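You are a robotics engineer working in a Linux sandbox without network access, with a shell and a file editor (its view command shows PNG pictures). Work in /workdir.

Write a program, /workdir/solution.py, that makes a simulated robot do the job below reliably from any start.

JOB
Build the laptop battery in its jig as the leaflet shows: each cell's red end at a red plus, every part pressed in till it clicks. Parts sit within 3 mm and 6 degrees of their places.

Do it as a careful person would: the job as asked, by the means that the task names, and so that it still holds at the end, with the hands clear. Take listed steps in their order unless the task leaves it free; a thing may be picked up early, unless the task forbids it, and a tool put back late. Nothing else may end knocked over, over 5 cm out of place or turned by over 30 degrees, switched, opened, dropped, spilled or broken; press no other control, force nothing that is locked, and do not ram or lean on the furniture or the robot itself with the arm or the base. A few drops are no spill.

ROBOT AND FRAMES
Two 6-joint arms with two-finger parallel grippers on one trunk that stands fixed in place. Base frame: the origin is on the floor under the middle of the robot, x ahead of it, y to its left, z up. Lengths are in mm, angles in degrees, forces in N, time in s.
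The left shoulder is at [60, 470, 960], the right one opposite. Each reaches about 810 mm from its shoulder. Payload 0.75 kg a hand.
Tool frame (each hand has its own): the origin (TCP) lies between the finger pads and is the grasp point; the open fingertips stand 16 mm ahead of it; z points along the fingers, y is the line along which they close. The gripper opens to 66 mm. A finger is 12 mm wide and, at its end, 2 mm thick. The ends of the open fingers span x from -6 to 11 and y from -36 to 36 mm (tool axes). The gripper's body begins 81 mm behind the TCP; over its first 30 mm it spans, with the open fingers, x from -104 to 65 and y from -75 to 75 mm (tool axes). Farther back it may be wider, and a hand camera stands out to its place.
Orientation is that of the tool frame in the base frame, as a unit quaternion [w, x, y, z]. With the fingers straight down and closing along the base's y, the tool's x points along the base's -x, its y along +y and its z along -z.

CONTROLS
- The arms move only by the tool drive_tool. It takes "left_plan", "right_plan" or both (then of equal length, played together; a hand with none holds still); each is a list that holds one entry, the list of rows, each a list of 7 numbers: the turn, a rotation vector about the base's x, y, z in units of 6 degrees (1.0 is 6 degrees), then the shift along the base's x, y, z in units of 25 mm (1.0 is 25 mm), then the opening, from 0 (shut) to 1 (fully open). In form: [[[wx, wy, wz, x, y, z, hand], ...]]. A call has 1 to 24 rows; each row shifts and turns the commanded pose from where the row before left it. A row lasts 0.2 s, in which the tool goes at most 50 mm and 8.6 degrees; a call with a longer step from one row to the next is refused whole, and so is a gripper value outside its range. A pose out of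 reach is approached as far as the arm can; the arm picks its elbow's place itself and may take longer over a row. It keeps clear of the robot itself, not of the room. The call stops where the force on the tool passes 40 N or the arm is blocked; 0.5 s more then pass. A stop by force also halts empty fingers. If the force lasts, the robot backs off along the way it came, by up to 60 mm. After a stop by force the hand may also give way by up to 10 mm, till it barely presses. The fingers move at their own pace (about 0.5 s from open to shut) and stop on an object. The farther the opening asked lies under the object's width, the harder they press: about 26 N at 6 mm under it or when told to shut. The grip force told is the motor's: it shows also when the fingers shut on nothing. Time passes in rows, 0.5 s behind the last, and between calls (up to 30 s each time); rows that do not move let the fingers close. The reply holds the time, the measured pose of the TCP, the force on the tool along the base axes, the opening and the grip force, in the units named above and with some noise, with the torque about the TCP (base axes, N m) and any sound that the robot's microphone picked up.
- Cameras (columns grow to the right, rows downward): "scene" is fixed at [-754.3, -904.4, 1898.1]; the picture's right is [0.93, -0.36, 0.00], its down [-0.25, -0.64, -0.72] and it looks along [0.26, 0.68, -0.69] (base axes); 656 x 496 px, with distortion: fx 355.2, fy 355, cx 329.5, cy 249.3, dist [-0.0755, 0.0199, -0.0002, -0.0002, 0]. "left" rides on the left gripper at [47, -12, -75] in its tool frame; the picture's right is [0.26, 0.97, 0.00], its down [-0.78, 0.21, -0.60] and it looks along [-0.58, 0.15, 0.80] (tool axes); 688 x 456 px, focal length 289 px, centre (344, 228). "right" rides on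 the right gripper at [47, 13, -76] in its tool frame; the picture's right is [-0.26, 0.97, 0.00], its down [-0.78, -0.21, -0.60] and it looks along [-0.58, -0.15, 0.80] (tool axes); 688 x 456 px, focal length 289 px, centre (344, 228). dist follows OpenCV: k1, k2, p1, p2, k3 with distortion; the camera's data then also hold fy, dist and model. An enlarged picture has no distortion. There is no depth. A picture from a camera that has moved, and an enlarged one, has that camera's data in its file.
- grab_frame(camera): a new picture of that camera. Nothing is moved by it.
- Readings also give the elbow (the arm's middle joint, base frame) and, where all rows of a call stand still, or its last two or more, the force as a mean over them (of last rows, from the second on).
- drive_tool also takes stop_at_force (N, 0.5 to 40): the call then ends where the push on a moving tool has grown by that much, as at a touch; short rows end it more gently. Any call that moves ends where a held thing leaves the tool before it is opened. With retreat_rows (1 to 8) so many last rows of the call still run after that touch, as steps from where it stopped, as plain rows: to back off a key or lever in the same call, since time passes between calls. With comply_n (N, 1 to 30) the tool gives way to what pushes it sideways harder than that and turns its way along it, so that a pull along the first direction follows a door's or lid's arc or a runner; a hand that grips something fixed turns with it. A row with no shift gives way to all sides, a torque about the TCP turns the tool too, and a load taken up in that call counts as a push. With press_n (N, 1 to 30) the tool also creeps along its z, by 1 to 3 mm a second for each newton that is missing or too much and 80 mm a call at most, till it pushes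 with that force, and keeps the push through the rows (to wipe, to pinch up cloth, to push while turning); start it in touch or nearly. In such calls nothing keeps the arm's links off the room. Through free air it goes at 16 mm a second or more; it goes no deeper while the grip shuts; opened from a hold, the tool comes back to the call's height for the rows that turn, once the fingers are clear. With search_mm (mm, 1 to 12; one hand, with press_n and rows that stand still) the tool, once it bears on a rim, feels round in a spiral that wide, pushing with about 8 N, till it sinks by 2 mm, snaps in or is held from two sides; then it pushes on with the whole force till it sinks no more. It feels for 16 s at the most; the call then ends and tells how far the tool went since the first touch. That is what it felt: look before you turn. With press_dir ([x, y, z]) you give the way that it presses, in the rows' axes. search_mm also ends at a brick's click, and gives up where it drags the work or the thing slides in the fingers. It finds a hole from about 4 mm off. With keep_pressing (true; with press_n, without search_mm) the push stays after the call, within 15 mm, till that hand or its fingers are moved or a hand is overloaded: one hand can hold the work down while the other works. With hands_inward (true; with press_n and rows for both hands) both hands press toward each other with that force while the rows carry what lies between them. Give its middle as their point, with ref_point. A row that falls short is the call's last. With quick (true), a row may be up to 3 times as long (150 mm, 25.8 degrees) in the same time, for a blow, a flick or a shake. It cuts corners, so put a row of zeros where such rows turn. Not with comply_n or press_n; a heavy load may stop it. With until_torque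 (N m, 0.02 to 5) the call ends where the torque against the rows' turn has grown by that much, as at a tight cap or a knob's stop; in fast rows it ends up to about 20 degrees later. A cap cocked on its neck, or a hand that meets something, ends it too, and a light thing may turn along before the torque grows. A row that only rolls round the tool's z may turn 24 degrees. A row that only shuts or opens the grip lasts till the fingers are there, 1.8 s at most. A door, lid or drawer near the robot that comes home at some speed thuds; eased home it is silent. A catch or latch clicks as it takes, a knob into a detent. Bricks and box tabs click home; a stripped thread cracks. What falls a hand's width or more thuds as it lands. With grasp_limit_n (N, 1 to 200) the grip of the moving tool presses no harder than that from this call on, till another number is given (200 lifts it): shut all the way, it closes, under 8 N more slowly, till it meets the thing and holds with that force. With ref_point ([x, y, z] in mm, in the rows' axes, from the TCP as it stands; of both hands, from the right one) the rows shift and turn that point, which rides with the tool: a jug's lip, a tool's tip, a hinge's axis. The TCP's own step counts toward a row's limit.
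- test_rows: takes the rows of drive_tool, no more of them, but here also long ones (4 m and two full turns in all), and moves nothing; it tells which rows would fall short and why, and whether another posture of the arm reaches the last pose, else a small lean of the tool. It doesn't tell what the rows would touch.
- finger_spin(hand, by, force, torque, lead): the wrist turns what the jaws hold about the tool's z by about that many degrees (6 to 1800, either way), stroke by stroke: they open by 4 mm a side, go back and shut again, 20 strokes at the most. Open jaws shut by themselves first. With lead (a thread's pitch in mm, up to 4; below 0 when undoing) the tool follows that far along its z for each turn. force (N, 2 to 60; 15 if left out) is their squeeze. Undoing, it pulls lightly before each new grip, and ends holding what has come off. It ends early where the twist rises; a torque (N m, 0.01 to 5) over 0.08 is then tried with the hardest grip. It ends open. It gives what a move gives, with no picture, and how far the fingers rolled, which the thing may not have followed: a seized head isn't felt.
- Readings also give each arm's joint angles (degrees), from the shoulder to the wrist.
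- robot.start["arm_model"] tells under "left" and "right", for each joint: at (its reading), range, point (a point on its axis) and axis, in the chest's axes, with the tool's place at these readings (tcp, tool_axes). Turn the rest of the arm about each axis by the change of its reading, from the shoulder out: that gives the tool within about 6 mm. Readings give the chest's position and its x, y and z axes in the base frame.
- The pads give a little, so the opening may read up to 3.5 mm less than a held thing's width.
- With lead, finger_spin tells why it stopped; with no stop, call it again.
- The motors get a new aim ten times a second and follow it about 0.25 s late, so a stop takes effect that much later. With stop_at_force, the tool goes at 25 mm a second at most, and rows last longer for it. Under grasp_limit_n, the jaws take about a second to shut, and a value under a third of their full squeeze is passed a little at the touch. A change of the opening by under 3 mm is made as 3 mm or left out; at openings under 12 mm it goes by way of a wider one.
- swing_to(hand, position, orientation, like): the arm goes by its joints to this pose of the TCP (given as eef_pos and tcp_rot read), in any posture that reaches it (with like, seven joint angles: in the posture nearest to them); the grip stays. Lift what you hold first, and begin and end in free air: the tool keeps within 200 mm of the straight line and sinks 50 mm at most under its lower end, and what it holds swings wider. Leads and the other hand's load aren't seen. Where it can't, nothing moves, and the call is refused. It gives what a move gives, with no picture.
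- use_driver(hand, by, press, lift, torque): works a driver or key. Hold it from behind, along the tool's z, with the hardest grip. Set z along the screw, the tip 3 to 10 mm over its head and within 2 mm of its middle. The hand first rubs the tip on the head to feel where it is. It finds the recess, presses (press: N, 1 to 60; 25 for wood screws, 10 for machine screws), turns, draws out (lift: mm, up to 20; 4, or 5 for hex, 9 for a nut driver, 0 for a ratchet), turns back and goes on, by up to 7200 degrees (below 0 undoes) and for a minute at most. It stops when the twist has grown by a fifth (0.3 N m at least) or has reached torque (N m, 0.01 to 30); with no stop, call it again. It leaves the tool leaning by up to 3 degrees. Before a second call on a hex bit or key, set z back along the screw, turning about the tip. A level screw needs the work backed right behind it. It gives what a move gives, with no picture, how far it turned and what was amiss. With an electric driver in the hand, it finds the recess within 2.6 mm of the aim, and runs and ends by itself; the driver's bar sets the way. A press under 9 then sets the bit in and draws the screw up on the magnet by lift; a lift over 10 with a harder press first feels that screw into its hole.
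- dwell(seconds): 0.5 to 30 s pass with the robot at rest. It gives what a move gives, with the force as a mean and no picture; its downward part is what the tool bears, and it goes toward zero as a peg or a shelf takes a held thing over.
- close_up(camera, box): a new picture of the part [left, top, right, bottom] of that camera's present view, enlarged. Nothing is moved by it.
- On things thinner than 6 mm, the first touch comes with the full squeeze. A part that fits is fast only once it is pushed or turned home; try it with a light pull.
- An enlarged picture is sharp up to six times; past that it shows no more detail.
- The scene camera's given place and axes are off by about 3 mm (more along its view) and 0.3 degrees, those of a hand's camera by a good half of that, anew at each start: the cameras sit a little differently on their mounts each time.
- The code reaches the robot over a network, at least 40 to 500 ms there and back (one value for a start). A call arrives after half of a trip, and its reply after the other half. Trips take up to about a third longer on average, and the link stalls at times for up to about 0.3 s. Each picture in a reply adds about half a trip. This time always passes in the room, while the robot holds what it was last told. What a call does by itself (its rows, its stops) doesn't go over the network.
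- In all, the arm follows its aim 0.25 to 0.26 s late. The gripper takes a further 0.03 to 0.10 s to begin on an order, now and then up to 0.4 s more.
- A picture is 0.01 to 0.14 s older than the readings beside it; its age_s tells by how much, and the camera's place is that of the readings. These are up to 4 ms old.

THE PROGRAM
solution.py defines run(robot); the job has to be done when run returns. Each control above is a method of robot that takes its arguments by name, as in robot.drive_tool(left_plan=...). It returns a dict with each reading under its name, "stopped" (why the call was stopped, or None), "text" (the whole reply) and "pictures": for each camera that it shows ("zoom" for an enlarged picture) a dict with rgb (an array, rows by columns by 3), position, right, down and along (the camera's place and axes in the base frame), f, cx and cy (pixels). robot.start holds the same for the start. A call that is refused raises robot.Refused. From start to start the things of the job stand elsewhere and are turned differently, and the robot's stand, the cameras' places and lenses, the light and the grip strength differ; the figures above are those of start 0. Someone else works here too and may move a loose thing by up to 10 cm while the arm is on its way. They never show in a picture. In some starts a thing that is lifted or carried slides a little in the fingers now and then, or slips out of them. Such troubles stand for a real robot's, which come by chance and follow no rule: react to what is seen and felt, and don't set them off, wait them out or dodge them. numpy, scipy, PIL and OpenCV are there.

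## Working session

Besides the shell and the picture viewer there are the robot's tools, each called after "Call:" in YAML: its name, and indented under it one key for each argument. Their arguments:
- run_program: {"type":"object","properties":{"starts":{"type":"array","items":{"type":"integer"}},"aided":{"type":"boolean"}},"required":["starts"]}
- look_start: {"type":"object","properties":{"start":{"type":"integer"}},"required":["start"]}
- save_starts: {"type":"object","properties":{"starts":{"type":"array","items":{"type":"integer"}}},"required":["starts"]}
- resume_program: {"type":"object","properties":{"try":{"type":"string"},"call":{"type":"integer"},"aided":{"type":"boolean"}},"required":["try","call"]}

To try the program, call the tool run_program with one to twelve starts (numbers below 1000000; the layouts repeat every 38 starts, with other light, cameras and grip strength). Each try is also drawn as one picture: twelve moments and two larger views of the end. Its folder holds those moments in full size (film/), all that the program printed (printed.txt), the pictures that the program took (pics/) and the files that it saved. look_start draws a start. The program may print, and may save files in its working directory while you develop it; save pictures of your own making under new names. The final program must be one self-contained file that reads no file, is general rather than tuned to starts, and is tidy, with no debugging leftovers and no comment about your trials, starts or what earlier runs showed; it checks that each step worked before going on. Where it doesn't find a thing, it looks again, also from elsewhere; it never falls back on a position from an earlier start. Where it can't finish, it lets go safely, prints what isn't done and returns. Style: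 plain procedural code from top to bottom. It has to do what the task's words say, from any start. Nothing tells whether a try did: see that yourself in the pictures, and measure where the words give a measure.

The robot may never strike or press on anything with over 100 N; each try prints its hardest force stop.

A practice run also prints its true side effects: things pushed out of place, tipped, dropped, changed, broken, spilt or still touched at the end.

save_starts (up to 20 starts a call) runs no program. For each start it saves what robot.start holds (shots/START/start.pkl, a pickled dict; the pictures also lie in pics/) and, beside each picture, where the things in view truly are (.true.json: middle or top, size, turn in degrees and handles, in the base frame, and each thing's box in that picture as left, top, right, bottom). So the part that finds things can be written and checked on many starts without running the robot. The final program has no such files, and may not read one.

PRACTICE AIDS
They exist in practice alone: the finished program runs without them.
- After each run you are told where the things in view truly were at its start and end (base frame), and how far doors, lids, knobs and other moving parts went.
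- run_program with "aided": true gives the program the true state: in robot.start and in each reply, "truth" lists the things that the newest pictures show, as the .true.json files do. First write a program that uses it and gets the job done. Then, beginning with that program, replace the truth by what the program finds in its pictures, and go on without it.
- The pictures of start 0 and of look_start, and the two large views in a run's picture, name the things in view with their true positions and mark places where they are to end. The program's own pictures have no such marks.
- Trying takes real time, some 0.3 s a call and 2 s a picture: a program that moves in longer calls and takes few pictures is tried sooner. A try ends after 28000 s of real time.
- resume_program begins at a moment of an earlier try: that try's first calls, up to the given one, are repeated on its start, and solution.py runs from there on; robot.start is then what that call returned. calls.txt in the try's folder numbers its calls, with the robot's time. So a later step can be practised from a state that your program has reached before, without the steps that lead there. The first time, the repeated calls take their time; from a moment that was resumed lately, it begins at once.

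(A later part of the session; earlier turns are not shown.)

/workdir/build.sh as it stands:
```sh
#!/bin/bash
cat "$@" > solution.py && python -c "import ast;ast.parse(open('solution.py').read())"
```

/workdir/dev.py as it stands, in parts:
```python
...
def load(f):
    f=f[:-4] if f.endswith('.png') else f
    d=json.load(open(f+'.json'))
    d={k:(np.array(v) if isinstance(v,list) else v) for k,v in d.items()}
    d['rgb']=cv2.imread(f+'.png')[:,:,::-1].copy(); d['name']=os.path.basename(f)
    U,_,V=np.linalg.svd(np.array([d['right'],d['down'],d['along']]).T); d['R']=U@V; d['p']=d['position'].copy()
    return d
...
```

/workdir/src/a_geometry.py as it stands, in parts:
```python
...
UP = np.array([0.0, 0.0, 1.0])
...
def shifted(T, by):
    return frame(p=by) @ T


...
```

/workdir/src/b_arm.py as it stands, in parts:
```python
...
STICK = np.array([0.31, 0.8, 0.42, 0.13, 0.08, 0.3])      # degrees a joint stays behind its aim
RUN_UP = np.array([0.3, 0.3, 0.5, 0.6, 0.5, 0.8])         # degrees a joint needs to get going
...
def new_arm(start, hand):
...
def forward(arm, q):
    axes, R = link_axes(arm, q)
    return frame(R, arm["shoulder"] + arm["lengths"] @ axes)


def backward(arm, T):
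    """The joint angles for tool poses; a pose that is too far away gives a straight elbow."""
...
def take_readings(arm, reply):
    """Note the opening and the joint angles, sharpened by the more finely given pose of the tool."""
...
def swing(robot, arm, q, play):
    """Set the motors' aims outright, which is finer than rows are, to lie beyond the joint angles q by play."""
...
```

Call:
resume_program:
  try: "021_start3"
  call: 342

```text
start 3: the program ran to its end; ended at 765 s after 39 calls; force stops 0; side effects: pack plate1 is still touched; picture: runs/022_start3/film.png
truly, at the start (base frame, mm): controller board middle [520.0, -414.0, 750.0], turned -161.0 degrees; battery connector middle [507.0, -341.0, 753.0], turned 42.0 degrees; contact plate middle [378.0, -303.0, 757.0], turned -90.0 degrees; contact plate middle [378.0, -353.0, 757.0], turned -90.0 degrees; battery cell middle [319.0, 207.0, 754.0], turned 113.0 degrees; battery cell middle [418.0, 142.0, 757.0], turned 90.0 degrees; battery cell middle [433.0, 240.0, 749.0], turned -113.0 degrees; battery cell middle [368.0, 52.0, 757.0], turned 90.0 degrees; battery cell middle [418.0, 52.0, 757.0], turned -90.0 degrees; battery cell middle [508.0, 39.0, 757.0], turned -27.0 degrees; battery lid middle [584.0, -177.0, 755.0], turned -65.0 degrees; battery shell middle [427.0, -128.0, 758.0], turned -90.0 degrees; battery parts board middle [463.0, -128.0, 748.0], turned -90.0 degrees
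truly, at the end (base frame, mm): controller board middle [440.0, -128.0, 760.0], turned 90.0 degrees; battery connector middle [455.0, -128.0, 760.0], turned -90.0 degrees; contact plate middle [413.0, -164.0, 760.0], turned 90.0 degrees; contact plate middle [408.0, -92.0, 779.0], turned -93.0 degrees; battery cell middle [319.0, 207.0, 754.0], turned 114.0 degrees; battery cell middle [418.0, 142.0, 757.0], turned 90.0 degrees; battery cell middle [433.0, 240.0, 749.0], turned -113.0 degrees; battery cell middle [368.0, 52.0, 757.0], turned 90.0 degrees; battery cell middle [418.0, 52.0, 757.0], turned -90.0 degrees; battery cell middle [508.0, 39.0, 757.0], turned -27.0 degrees; battery lid middle [584.0, -177.0, 755.0], turned -65.0 degrees; battery shell middle [426.0, -128.0, 758.0], turned -90.0 degrees; battery parts board middle [463.0, -128.0, 748.0], turned -90.0 degrees; battery leaflet middle [782.0, -193.0, 873.0], turned -88.0 degrees
0.29] goal [-0.01 -0.03 -0.09 -0.22  0.2   0.27] [1.4 1.3 2.4] later [ 0.06  0.02  0.12  0.05 -0.06  0.01]
 trim [-0.04  0.11 -0.05 -0.01  0.05 -0.17] via [ 0.1   0.03  0.09 -0.3  -0.11 -0.03] goal [-0.1  -0.2   0.27 -0.01 -0.36 -0.05] [1.6 0.7 3.4] later [ 0.03  0.01  0.08  0.05 -0.09 -0.  ]
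time_s: 746.7
left_eef_pos: [320.0, 488.5, 979.8]
left_tcp_rot: [-0.003, 0.731, -0.682, 0.002]
left_contact_force: [6.0, -0.2, 0.5]
left_moment: [-0.05, 0.05, -0.04]
left_width: 42.8
left_grip_force: 0.1
left_joint angles: [-4.0, -16.6, 0.0, 123.1, -0.1, 73.1, 90.0]
left_elbow: [30.8, 468.1, 1263.9]
right_eef_pos: [410.2, -93.2, 797.4]
right_tcp_rot: [-0.041, 0.901, -0.429, -0.039]
right_contact_force: [1.6, 0.7, 3.4]
right_moment: [-0.12, 0.04, -0.06]
right_width: 3.1
right_grip_force: 25.9
right_joint angles: [44.9, 41.6, 0.0, 78.2, 6.8, 57.6, -87.7]
right_elbow: [233.0, -298.0, 1144.9]
chest position: [0.0, 0.1, 960.0]
chest axes: [[1.0, 0.0, 0.0], [0.0, 1.0, 0.0], [0.0, 0.0, 1.0]]
j6 50 step [ 0.    0.92  0.19  0.08 -1.11 -0.16] sag [ 0.    1.34  0.5  -0.05  0.02 -0.  ]
 trim [0. 0. 0. 0. 0. 0.] via [ 0.07  0.01 -0.21 -0.1   0.36 -0.22] goal [-0.02 -0.17 -0.01  0.06 -0.01  0.06] [1.1 1.  3. ] later [ 0.06  0.07  0.12 -0.   -0.23 -0.03]
 trim [-0.04  0.09 -0.09 -0.05  0.21 -0.03] via [-0.05 -0.04  0.18  0.01 -0.07 -0.31] goal [-0.01  0.05 -0.24 -0.13  0.35  0.17] [2.  1.1 2.9] later [ 0.03  0.05  0.01 -0.01  0.   -0.03]
 trim [-0.05  0.03  0.05  0.03  0.   -0.11] via [ 0.02  0.06 -0.01 -0.15  0.03 -0.14] goal [-0.14 -0.02 -0.1   0.18  0.09 -0.13] [2.1 0.8 3.5] later [ 0.04  0.01  0.2  -0.   -0.2   0.01]
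 trim [ 0.01  0.04 -0.02 -0.08  0.07 -0.04] via [ 0.1   0.02 -0.    0.12  0.06 -0.21] goal [-0.06  0.04 -0.26 -0.02  0.21  0.07] [1.9 1.4 1.8] later [ 0.06 -0.01  0.23 -0.02 -0.17  0.02]
time_s: 763.1
left_eef_pos: [320.0, 488.5, 979.8]
left_tcp_rot: [-0.003, 0.731, -0.682, 0.002]
left_contact_force: [5.1, -0.6, -0.1]
left_moment: [-0.08, 0.03, -0.05]
left_width: 42.8
left_grip_force: 0.1
left_joint angles: [-4.0, -16.6, 0.0, 123.1, -0.1, 73.1, 90.0]
left_elbow: [30.8, 468.1, 1263.9]
right_eef_pos: [410.3, -92.5, 797.6]
right_tcp_rot: [-0.023, 0.075, 0.996, 0.05]
right_contact_force: [1.9, 1.4, 1.8]
right_moment: [-0.12, 0.04, -0.04]
right_width: 3.1
right_grip_force: 26.4
right_joint angles: [44.9, 41.8, 0.0, 77.7, 6.8, 58.2, 50.0]
right_elbow: [232.9, -297.9, 1144.2]
chest position: [0.0, 0.1, 960.0]
chest axes: [[1.0, 0.0, 0.0], [0.0, 1.0, 0.0], [0.0, 0.0, 1.0]]
```

```bash
cd /workdir; grep -E "^ trim|^j6|^\[" runs/022_start3/printed.txt
```

```text
[  44.96   41.5    77.84    6.79   58.29 -132.61]
j6 -132.61320758955384 step [ 0.    0.92  0.19  0.08 -1.11 -0.16] sag [ 0.    1.34  0.5  -0.05  0.02  0.  ]
 trim [0. 0. 0. 0. 0. 0.] via [ 0.16  0.02 -0.19 -0.19  0.41  0.27] goal [-0.06 -0.17  0.03  0.04 -0.08  0.2 ] [1.7 1.1 3.5] later [ 0.05  0.07  0.04  0.04 -0.06 -0.04]
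 trim [ 0.01  0.09 -0.06 -0.07  0.12 -0.14] via [ 0.1  -0.03  0.1  -0.2  -0.   -0.03] goal [-0.11 -0.34  0.46  0.1  -0.43 -0.12] [1.6 0.8 3.1] later [ 0.14  0.62  0.02 -0.1   0.69  0.03]
 trim [-0.01 -0.08 -0.35 -0.07 -0.04 -0.09] via [ 0.12 -0.28  0.01 -0.11 -0.38 -0.05] goal [-0.09 -0.3  -0.2   0.08 -0.19 -0.03] [1.2 0.9 2.5] later [0.09 0.04 0.03 0.01 0.   0.03]
 trim [-0.01  0.08 -0.25 -0.13  0.07 -0.09] via [ 0.06  0.29 -0.58 -0.2   0.42 -0.15] goal [-0.17 -0.07 -0.18  0.12  0.   -0.24] [1.5 0.  3.1] later [ 0.03 -0.    0.08  0.01 -0.1   0.01]
j6 -87.61320758955384 step [ 0.    0.92  0.19  0.08 -1.11 -0.16] sag [ 0.    1.34  0.5  -0.05  0.02 -0.  ]
 trim [0. 0. 0. 0. 0. 0.] via [ 0.13  0.08 -0.11 -0.19  0.2   0.19] goal [-0.14 -0.11  0.01  0.15 -0.08 -0.  ] [1.1 1.  3.1] later [ 0.11  0.04  0.01  0.08 -0.12 -0.02]
 trim [ 0.02  0.06 -0.02 -0.21  0.19  0.02] via [ 0.1   0.17 -0.22 -0.17  0.36 -0.1 ] goal [-0.03 -0.08 -0.02 -0.14  0.17  0.06] [1.2 0.6 3.9] later [ 0.08  0.02  0.04 -0.01 -0.07 -0.01]
 trim [-0.    0.1  -0.04 -0.12  0.13 -0.01] via [ 0.02  0.1  -0.1  -0.01  0.27 -0.29] goal [-0.01 -0.03 -0.09 -0.22  0.2   0.27] [1.4 1.3 2.4] later [ 0.06  0.02  0.12  0.05 -0.06  0.01]
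 trim [-0.04  0.11 -0.05 -0.01  0.05 -0.17] via [ 0.1   0.03  0.09 -0.3  -0.11 -0.03] goal [-0.1  -0.2   0.27 -0.01 -0.36 -0.05] [1.6 0.7 3.4] later [ 0.03  0.01  0.08  0.05 -0.09 -0.  ]
j6 50 step [ 0.    0.92  0.19  0.08 -1.11 -0.16] sag [ 0.    1.34  0.5  -0.05  0.02 -0.  ]
 trim [0. 0. 0. 0. 0. 0.] via [ 0.07  0.01 -0.21 -0.1   0.36 -0.22] goal [-0.02 -0.17 -0.01  0.06 -0.01  0.06] [1.1 1.  3. ] later [ 0.06  0.07  0.12 -0.   -0.23 -0.03]
 trim [-0.04  0.09 -0.09 -0.05  0.21 -0.03] via [-0.05 -0.04  0.18  0.01 -0.07 -0.31] goal [-0.01  0.05 -0.24 -0.13  0.35  0.17] [2.  1.1 2.9] later [ 0.03  0.05  0.01 -0.01  0.   -0.03]
 trim [-0.05  0.03  0.05  0.03  0.   -0.11] via [ 0.02  0.06 -0.01 -0.15  0.03 -0.14] goal [-0.14 -0.02 -0.1   0.18  0.09 -0.13] [2.1 0.8 3.5] later [ 0.04  0.01  0.2  -0.   -0.2   0.01]
 trim [ 0.01  0.04 -0.02 -0.08  0.07 -0.04] via [ 0.1   0.02 -0.    0.12  0.06 -0.21] goal [-0.06  0.04 -0.26 -0.02  0.21  0.07] [1.9 1.4 1.8] later [ 0.06 -0.01  0.23 -0.02 -0.17  0.02]
```

```bash
cd /workdir; cat > xe.py <<'E'


import pickle
def trace(*a): pass
def run(robot):
    np.set_printoptions(suppress=True,precision=2,linewidth=200)
    start=pickle.load(open('/workdir/shots/3/start.pkl','rb'))
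    arms=[new_arm(start,h) for h in('right','left')]
    for a,o in zip(arms,arms[::-1]):
        a['other']=o; take_readings(a,robot.start); a['opening']=0.0 if a['hand']=='right' else 66
    arm=arms[0]
    r=robot.grab_frame(camera='right'); print(list(r), r['text'], {k:v for k,v in r['pictures']['right'].items() if k!='rgb'})
    q0=arm['q'].copy()
    class S:
        Refused=robot.Refused
        def swing_to(s,**k):
            s.r=robot.swing_to(**k); return s.r
    sp=S()
    T=forward(arm,q0); goal=shifted(T,-3*UP); onward=shifted(T,-10*UP)
    q=backward(arm,goal); step=(backward(arm,onward)-q)*9/7
    sides=np.where(step<0,-1,1); via=q-sides*np.maximum(np.abs(step),RUN_UP); trim=np.zeros(6)
    for mode in range(4):
        print('mode',mode)
        for k in range(6):
            swing(sp,arm,via,trim-sides*STICK); t=sp.r['time_s']; print(' via',arm['q']-via,end=' ')
            if mode==2:
                take_readings(arm,robot.dwell(seconds=.5)); print('',arm['q']-via,end=' ')
            swing(sp,arm,q,trim+sides*STICK); print('goal %.1f'%(sp.r['time_s']-t),arm['q']-q,end=' ')
            for _ in range((0,1,1,3)[mode]):
                take_readings(arm,robot.dwell(seconds=.5)); print('',arm['q']-q,end=' ')
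            print()
E
./build.sh src/a*.py src/b*.py xe.py
```

```text
(no output)
```

Call:
resume_program:
  try: "021_start3"
  call: 342

```text
start 3: the program ran to its end; ended at 803 s after 85 calls; force stops 0; side effects: pack plate1 is still touched; picture: runs/023_start3/film.png
truly, at the start (base frame, mm): controller board middle [520.0, -414.0, 750.0], turned -161.0 degrees; battery connector middle [507.0, -341.0, 753.0], turned 42.0 degrees; contact plate middle [378.0, -303.0, 757.0], turned -90.0 degrees; contact plate middle [378.0, -353.0, 757.0], turned -90.0 degrees; battery cell middle [319.0, 207.0, 754.0], turned 113.0 degrees; battery cell middle [418.0, 142.0, 757.0], turned 90.0 degrees; battery cell middle [433.0, 240.0, 749.0], turned -113.0 degrees; battery cell middle [368.0, 52.0, 757.0], turned 90.0 degrees; battery cell middle [418.0, 52.0, 757.0], turned -90.0 degrees; battery cell middle [508.0, 39.0, 757.0], turned -27.0 degrees; battery lid middle [584.0, -177.0, 755.0], turned -65.0 degrees; battery shell middle [427.0, -128.0, 758.0], turned -90.0 degrees; battery parts board middle [463.0, -128.0, 748.0], turned -90.0 degrees
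truly, at the end (base frame, mm): controller board middle [440.0, -128.0, 760.0], turned 90.0 degrees; battery connector middle [455.0, -128.0, 760.0], turned -90.0 degrees; contact plate middle [413.0, -164.0, 760.0], turned 90.0 degrees; contact plate middle [414.0, -92.0, 780.0], turned 89.0 degrees; battery cell middle [319.0, 207.0, 754.0], turned 114.0 degrees; battery cell middle [368.0, 52.0, 757.0], turned 90.0 degrees; battery cell middle [418.0, 52.0, 757.0], turned -90.0 degrees; battery cell middle [508.0, 39.0, 757.0], turned -27.0 degrees; battery lid middle [584.0, -177.0, 755.0], turned -65.0 degrees; battery shell middle [426.0, -128.0, 758.0], turned -90.0 degrees; battery parts board middle [463.0, -128.0, 748.0], turned -90.0 degrees; battery leaflet middle [782.0, -193.0, 873.0], turned -88.0 degrees
-0.19] goal 0.9 [-0.11 -0.18  0.14  0.24 -0.28 -0.09]  [-0.08 -0.18  0.21  0.31 -0.39 -0.1 ] 
 via [ 0.17 -0.06  0.1  -0.23 -0.13  0.05] goal 0.9 [-0.   -0.18  0.06  0.   -0.12  0.24]  [ 0.06 -0.15  0.24  0.1  -0.28  0.18] 
mode 2
 via [-0.04  0.07 -0.1   0.22  0.17 -0.3 ]  [-0.11 -0.14 -0.12  0.17 -0.1  -0.11] goal 2.0 [-0.03 -0.1   0.07  0.03 -0.25  0.16]  [-0.02 -0.1   0.17  0.09 -0.42  0.14] 
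 via [ 0.11 -0.11  0.21 -0.12 -0.23 -0.01]  [ 0.04 -0.13  0.22 -0.16 -0.24  0.02] goal 2.0 [ 0.05 -0.2   0.08 -0.29 -0.1   0.28]  [ 0.12 -0.16  0.08 -0.31 -0.12  0.26] 
 via [ 0.03  0.08 -0.14 -0.02  0.11 -0.11]  [-0.01  0.08 -0.16 -0.03  0.18 -0.12] goal 2.0 [ 0.01  0.02 -0.3  -0.2   0.31  0.3 ]  [ 0.08  0.07 -0.32 -0.19  0.3   0.28] 
 via [ 0.06 -0.06  0.09 -0.2  -0.1  -0.05]  [ 0.05 -0.1   0.11 -0.29 -0.11 -0.04] goal 2.0 [-0.09 -0.26  0.23  0.11 -0.37 -0.  ]  [-0.07 -0.26  0.36  0.12 -0.51  0.  ] 
 via [ 0.08  0.01 -0.02 -0.02  0.07 -0.14]  [ 0.04 -0.01 -0.23 -0.1   0.28 -0.13] goal 2.0 [-0.02 -0.01 -0.19 -0.18  0.13  0.17]  [ 0.01  0.02 -0.08 -0.15  0.02  0.12] 
 via [ 0.07 -0.06  0.    0.    0.07 -0.15]  [ 0.03 -0.11  0.03 -0.08 -0.07  0.01] goal 2.0 [ 0.02 -0.07 -0.04 -0.2  -0.15  0.29]  [ 0.07 -0.03 -0.04 -0.2  -0.21  0.26] 
mode 3
 via [ 0.09  0.13 -0.11 -0.01  0.06 -0.09] goal 0.9 [ 0.01 -0.09 -0.11 -0.09  0.12  0.21]  [ 0.08 -0.04 -0.11 -0.1   0.11  0.2 ]  [ 0.08 -0.04 -0.11 -0.1   0.11  0.2 ]  [ 0.08 -0.04 -0.11 -0.1   0.11  0.2 ] 
 via [ 0.02 -0.08  0.1   0.08 -0.02 -0.2 ] goal 0.9 [ 0.01 -0.12 -0.   -0.14  0.01  0.28]  [ 0.12 -0.09  0.03 -0.14 -0.08  0.27]  [ 0.12 -0.11  0.07 -0.14 -0.11  0.27]  [ 0.12 -0.11  0.07 -0.14 -0.11  0.27] 
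 via [ 0.15 -0.15  0.21 -0.21 -0.21 -0.02] goal 0.9 [-0.1  -0.18  0.1   0.1  -0.22 -0.11]  [-0.07 -0.14  0.1   0.11 -0.29 -0.1 ]  [-0.07 -0.14  0.1   0.11 -0.29 -0.1 ]  [-0.07 -0.14  0.1   0.11 -0.29 -0.1 ] 
 via [ 0.15  0.04 -0.08 -0.09  0.02 -0.14] goal 0.9 [ 0.03  0.01 -0.29 -0.19  0.19  0.2 ]  [ 0.12  0.06 -0.27 -0.23  0.19  0.2 ]  [ 0.12  0.06 -0.27 -0.23  0.19  0.2 ]  [ 0.12  0.06 -0.27 -0.23  0.19  0.2 ] 
 via [ 0.08  0.09 -0.23 -0.03  0.3   0.19] goal 0.9 [ 0.01  0.04 -0.41 -0.11  0.37  0.07]  [ 0.06  0.02 -0.07 -0.09  0.14 -0.02]  [ 0.06  0.02 -0.07 -0.09  0.14 -0.02]  [ 0.06  0.02 -0.07 -0.09  0.14 -0.02] 
 via [ 0.2  -0.07  0.12 -0.21 -0.12  0.27] goal 0.9 [-0.12 -0.15  0.07  0.15 -0.12  0.15]  [-0.11 -0.12  0.08  0.2  -0.19  0.14]  [-0.11 -0.12  0.08  0.2  -0.19  0.14]  [-0.11 -0.12  0.09  0.2  -0.18  0.14]
```

```bash
cd /workdir; cat runs/023_start3/printed.txt
```

```text
['stopped', 'text', 'taken', 'pictures'] taken {'position': array([ 459.2, -117.8,  872.3]), 'right': array([-0.35, -0.93, -0.08]), 'down': array([-0.73,  0.22,  0.65]), 'along': array([-0.59,  0.29, -0.75]), 'f': 288.8, 'cx': 344.0, 'cy': 228.0, 'age_s': 0.041}
mode 0
 via [ 0.05  0.11 -0.28 -0.14  0.31 -0.06] goal 0.9 [-0.09 -0.16  0.09  0.12 -0.09 -0.11] 
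 via [ 0.12 -0.07  0.21 -0.   -0.31 -0.24] goal 1.0 [ 0.02 -0.06 -0.17 -0.11  0.21  0.18] 
 via [ 0.13 -0.13  0.19 -0.24 -0.15  0.25] goal 1.0 [-0.04 -0.27  0.18  0.11 -0.21  0.25] 
 via [ 0.1  -0.09  0.19 -0.18 -0.25  0.21] goal 0.9 [-0.03 -0.09 -0.12 -0.09  0.18  0.09] 
 via [ 0.05 -0.07  0.2  -0.14 -0.32  0.24] goal 0.9 [-0.12 -0.22  0.17  0.16 -0.25  0.14] 
 via [ 0.07  0.06 -0.11 -0.03  0.08 -0.14] goal 0.9 [-0.04  0.02 -0.22 -0.09  0.18  0.19] 
mode 1
 via [ 0.02  0.05 -0.16  0.09  0.01 -0.14] goal 0.9 [-0.   -0.24  0.2  -0.1  -0.3   0.2 ]  [ 0.04 -0.22  0.33 -0.02 -0.4   0.19] 
 via [ 0.05  0.   -0.06  0.13  0.12 -0.19] goal 0.9 [-0.06 -0.1  -0.04  0.01  0.11  0.21]  [-0.   -0.09  0.01 -0.01  0.06  0.19] 
 via [ 0.16 -0.01  0.06 -0.18 -0.12 -0.02] goal 0.9 [-0.1  -0.1   0.01  0.08 -0.09 -0.04]  [-0.05 -0.1   0.08  0.1  -0.2  -0.03] 
 via [ 0.14 -0.1   0.16 -0.08 -0.27 -0.11] goal 0.9 [ 0.04 -0.   -0.25 -0.19  0.16  0.2 ]  [ 0.11  0.01 -0.12 -0.21 -0.02  0.18] 
 via [ 0.09  0.04 -0.11 -0.01  0.09 -0.19] goal 0.9 [-0.11 -0.18  0.14  0.24 -0.28 -0.09]  [-0.08 -0.18  0.21  0.31 -0.39 -0.1 ] 
 via [ 0.17 -0.06  0.1  -0.23 -0.13  0.05] goal 0.9 [-0.   -0.18  0.06  0.   -0.12  0.24]  [ 0.06 -0.15  0.24  0.1  -0.28  0.18] 
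mode 2
 via [-0.04  0.07 -0.1   0.22  0.17 -0.3 ]  [-0.11 -0.14 -0.12  0.17 -0.1  -0.11] goal 2.0 [-0.03 -0.1   0.07  0.03 -0.25  0.16]  [-0.02 -0.1   0.17  0.09 -0.42  0.14] 
 via [ 0.11 -0.11  0.21 -0.12 -0.23 -0.01]  [ 0.04 -0.13  0.22 -0.16 -0.24  0.02] goal 2.0 [ 0.05 -0.2   0.08 -0.29 -0.1   0.28]  [ 0.12 -0.16  0.08 -0.31 -0.12  0.26] 
 via [ 0.03  0.08 -0.14 -0.02  0.11 -0.11]  [-0.01  0.08 -0.16 -0.03  0.18 -0.12] goal 2.0 [ 0.01  0.02 -0.3  -0.2   0.31  0.3 ]  [ 0.08  0.07 -0.32 -0.19  0.3   0.28] 
 via [ 0.06 -0.06  0.09 -0.2  -0.1  -0.05]  [ 0.05 -0.1   0.11 -0.29 -0.11 -0.04] goal 2.0 [-0.09 -0.26  0.23  0.11 -0.37 -0.  ]  [-0.07 -0.26  0.36  0.12 -0.51  0.  ] 
 via [ 0.08  0.01 -0.02 -0.02  0.07 -0.14]  [ 0.04 -0.01 -0.23 -0.1   0.28 -0.13] goal 2.0 [-0.02 -0.01 -0.19 -0.18  0.13  0.17]  [ 0.01  0.02 -0.08 -0.15  0.02  0.12] 
 via [ 0.07 -0.06  0.    0.    0.07 -0.15]  [ 0.03 -0.11  0.03 -0.08 -0.07  0.01] goal 2.0 [ 0.02 -0.07 -0.04 -0.2  -0.15  0.29]  [ 0.07 -0.03 -0.04 -0.2  -0.21  0.26] 
mode 3
 via [ 0.09  0.13 -0.11 -0.01  0.06 -0.09] goal 0.9 [ 0.01 -0.09 -0.11 -0.09  0.12  0.21]  [ 0.08 -0.04 -0.11 -0.1   0.11  0.2 ]  [ 0.08 -0.04 -0.11 -0.1   0.11  0.2 ]  [ 0.08 -0.04 -0.11 -0.1   0.11  0.2 ] 
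 via [ 0.02 -0.08  0.1   0.08 -0.02 -0.2 ] goal 0.9 [ 0.01 -0.12 -0.   -0.14  0.01  0.28]  [ 0.12 -0.09  0.03 -0.14 -0.08  0.27]  [ 0.12 -0.11  0.07 -0.14 -0.11  0.27]  [ 0.12 -0.11  0.07 -0.14 -0.11  0.27] 
 via [ 0.15 -0.15  0.21 -0.21 -0.21 -0.02] goal 0.9 [-0.1  -0.18  0.1   0.1  -0.22 -0.11]  [-0.07 -0.14  0.1   0.11 -0.29 -0.1 ]  [-0.07 -0.14  0.1   0.11 -0.29 -0.1 ]  [-0.07 -0.14  0.1   0.11 -0.29 -0.1 ] 
 via [ 0.15  0.04 -0.08 -0.09  0.02 -0.14] goal 0.9 [ 0.03  0.01 -0.29 -0.19  0.19  0.2 ]  [ 0.12  0.06 -0.27 -0.23  0.19  0.2 ]  [ 0.12  0.06 -0.27 -0.23  0.19  0.2 ]  [ 0.12  0.06 -0.27 -0.23  0.19  0.2 ] 
 via [ 0.08  0.09 -0.23 -0.03  0.3   0.19] goal 0.9 [ 0.01  0.04 -0.41 -0.11  0.37  0.07]  [ 0.06  0.02 -0.07 -0.09  0.14 -0.02]  [ 0.06  0.02 -0.07 -0.09  0.14 -0.02]  [ 0.06  0.02 -0.07 -0.09  0.14 -0.02] 
 via [ 0.2  -0.07  0.12 -0.21 -0.12  0.27] goal 0.9 [-0.12 -0.15  0.07  0.15 -0.12  0.15]  [-0.11 -0.12  0.08  0.2  -0.19  0.14]  [-0.11 -0.12  0.08  0.2  -0.19  0.14]  [-0.11 -0.12  0.09  0.2  -0.18  0.14] 
```

```bash
cd /workdir; cat > solution.py <<'E'
def run(robot):
    print(robot.start['text'])
    for _ in range(3):
        r=robot.dwell(seconds=.5); print(r['time_s'],r['right_joint angles'],r['right_eef_pos'])
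E
ls runs/021_start3
```

```text
calls.txt
film
film.png
log.pkl
pics
printed.txt
solution.py
trace.txt
```

Call:
resume_program:
  try: "021_start3"
  call: 344

```text
start 3: the program ran to its end; ended at 724 s after 3 calls; force stops 0; side effects: pack plate1 is still touched; picture: runs/024_start3/film.png
truly, at the start (base frame, mm): controller board middle [520.0, -414.0, 750.0], turned -161.0 degrees; battery connector middle [507.0, -341.0, 753.0], turned 42.0 degrees; contact plate middle [378.0, -303.0, 757.0], turned -90.0 degrees; contact plate middle [378.0, -353.0, 757.0], turned -90.0 degrees; battery cell middle [319.0, 207.0, 754.0], turned 113.0 degrees; battery cell middle [418.0, 142.0, 757.0], turned 90.0 degrees; battery cell middle [433.0, 240.0, 749.0], turned -113.0 degrees; battery cell middle [368.0, 52.0, 757.0], turned 90.0 degrees; battery cell middle [418.0, 52.0, 757.0], turned -90.0 degrees; battery cell middle [508.0, 39.0, 757.0], turned -27.0 degrees; battery lid middle [584.0, -177.0, 755.0], turned -65.0 degrees; battery shell middle [427.0, -128.0, 758.0], turned -90.0 degrees; battery parts board middle [463.0, -128.0, 748.0], turned -90.0 degrees
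truly, at the end (base frame, mm): controller board middle [440.0, -128.0, 760.0], turned 90.0 degrees; battery connector middle [455.0, -128.0, 760.0], turned -90.0 degrees; contact plate middle [413.0, -164.0, 760.0], turned 90.0 degrees; contact plate middle [418.0, -92.0, 778.0], turned 89.0 degrees; battery cell middle [319.0, 207.0, 754.0], turned 114.0 degrees; battery cell middle [368.0, 52.0, 757.0], turned 90.0 degrees; battery cell middle [418.0, 52.0, 757.0], turned -90.0 degrees; battery lid middle [584.0, -177.0, 755.0], turned -65.0 degrees; battery shell middle [427.0, -128.0, 758.0], turned -90.0 degrees; battery parts board middle [463.0, -128.0, 748.0], turned -90.0 degrees; battery leaflet middle [782.0, -193.0, 873.0], turned -88.0 degrees
time_s: 720.3
left_eef_pos: [320.0, 488.5, 979.8]
left_tcp_rot: [-0.003, 0.731, -0.682, 0.002]
left_contact_force: [5.2, 0.4, 1.3]
left_moment: [-0.09, 0.03, -0.07]
left_width: 42.8
left_grip_force: 0.1
left_joint angles: [-4.0, -16.6, 0.0, 123.1, -0.1, 73.1, 90.0]
left_elbow: [31.0, 467.9, 1264.1]
right_eef_pos: [413.8, -92.4, 795.4]
right_tcp_rot: [-0.053, 0.997, -0.053, -0.018]
right_contact_force: [3.6, 0.6, 8.9]
right_moment: [-0.24, -0.15, -0.03]
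right_width: 3.1
right_grip_force: 25.6
right_joint angles: [44.7, 42.2, 0.0, 77.5, 6.7, 57.3, -132.7]
right_elbow: [235.0, -297.1, 1142.2]
chest position: [-0.1, 0.1, 960.0]
chest axes: [[1.0, 0.0, 0.0001], [0.0, 1.0, 0.0], [-0.0001, 0.0, 1.0]]
721.5 [44.7, 42.2, 0.0, 77.5, 6.7, 57.3, -132.7] [413.8, -92.2, 795.3]
722.6 [44.7, 42.2, 0.0, 77.5, 6.7, 57.3, -132.7] [413.8, -92.1, 795.3]
723.8 [44.7, 42.2, 0.0, 77.5, 6.7, 57.2, -132.7] [413.8, -92.1, 795.3]
```

```bash
cd /workdir; cat runs/024_start3/printed.txt
```

```text
time_s: 720.3
left_eef_pos: [320.0, 488.5, 979.8]
left_tcp_rot: [-0.003, 0.731, -0.682, 0.002]
left_contact_force: [5.2, 0.4, 1.3]
left_moment: [-0.09, 0.03, -0.07]
left_width: 42.8
left_grip_force: 0.1
left_joint angles: [-4.0, -16.6, 0.0, 123.1, -0.1, 73.1, 90.0]
left_elbow: [31.0, 467.9, 1264.1]
right_eef_pos: [413.8, -92.4, 795.4]
right_tcp_rot: [-0.053, 0.997, -0.053, -0.018]
right_contact_force: [3.6, 0.6, 8.9]
right_moment: [-0.24, -0.15, -0.03]
right_width: 3.1
right_grip_force: 25.6
right_joint angles: [44.7, 42.2, 0.0, 77.5, 6.7, 57.3, -132.7]
right_elbow: [235.0, -297.1, 1142.2]
chest position: [-0.1, 0.1, 960.0]
chest axes: [[1.0, 0.0, 0.0001], [0.0, 1.0, 0.0], [-0.0001, 0.0, 1.0]]
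721.5 [44.7, 42.2, 0.0, 77.5, 6.7, 57.3, -132.7] [413.8, -92.2, 795.3]
722.6 [44.7, 42.2, 0.0, 77.5, 6.7, 57.3, -132.7] [413.8, -92.1, 795.3]
723.8 [44.7, 42.2, 0.0, 77.5, 6.7, 57.2, -132.7] [413.8, -92.1, 795.3]
```

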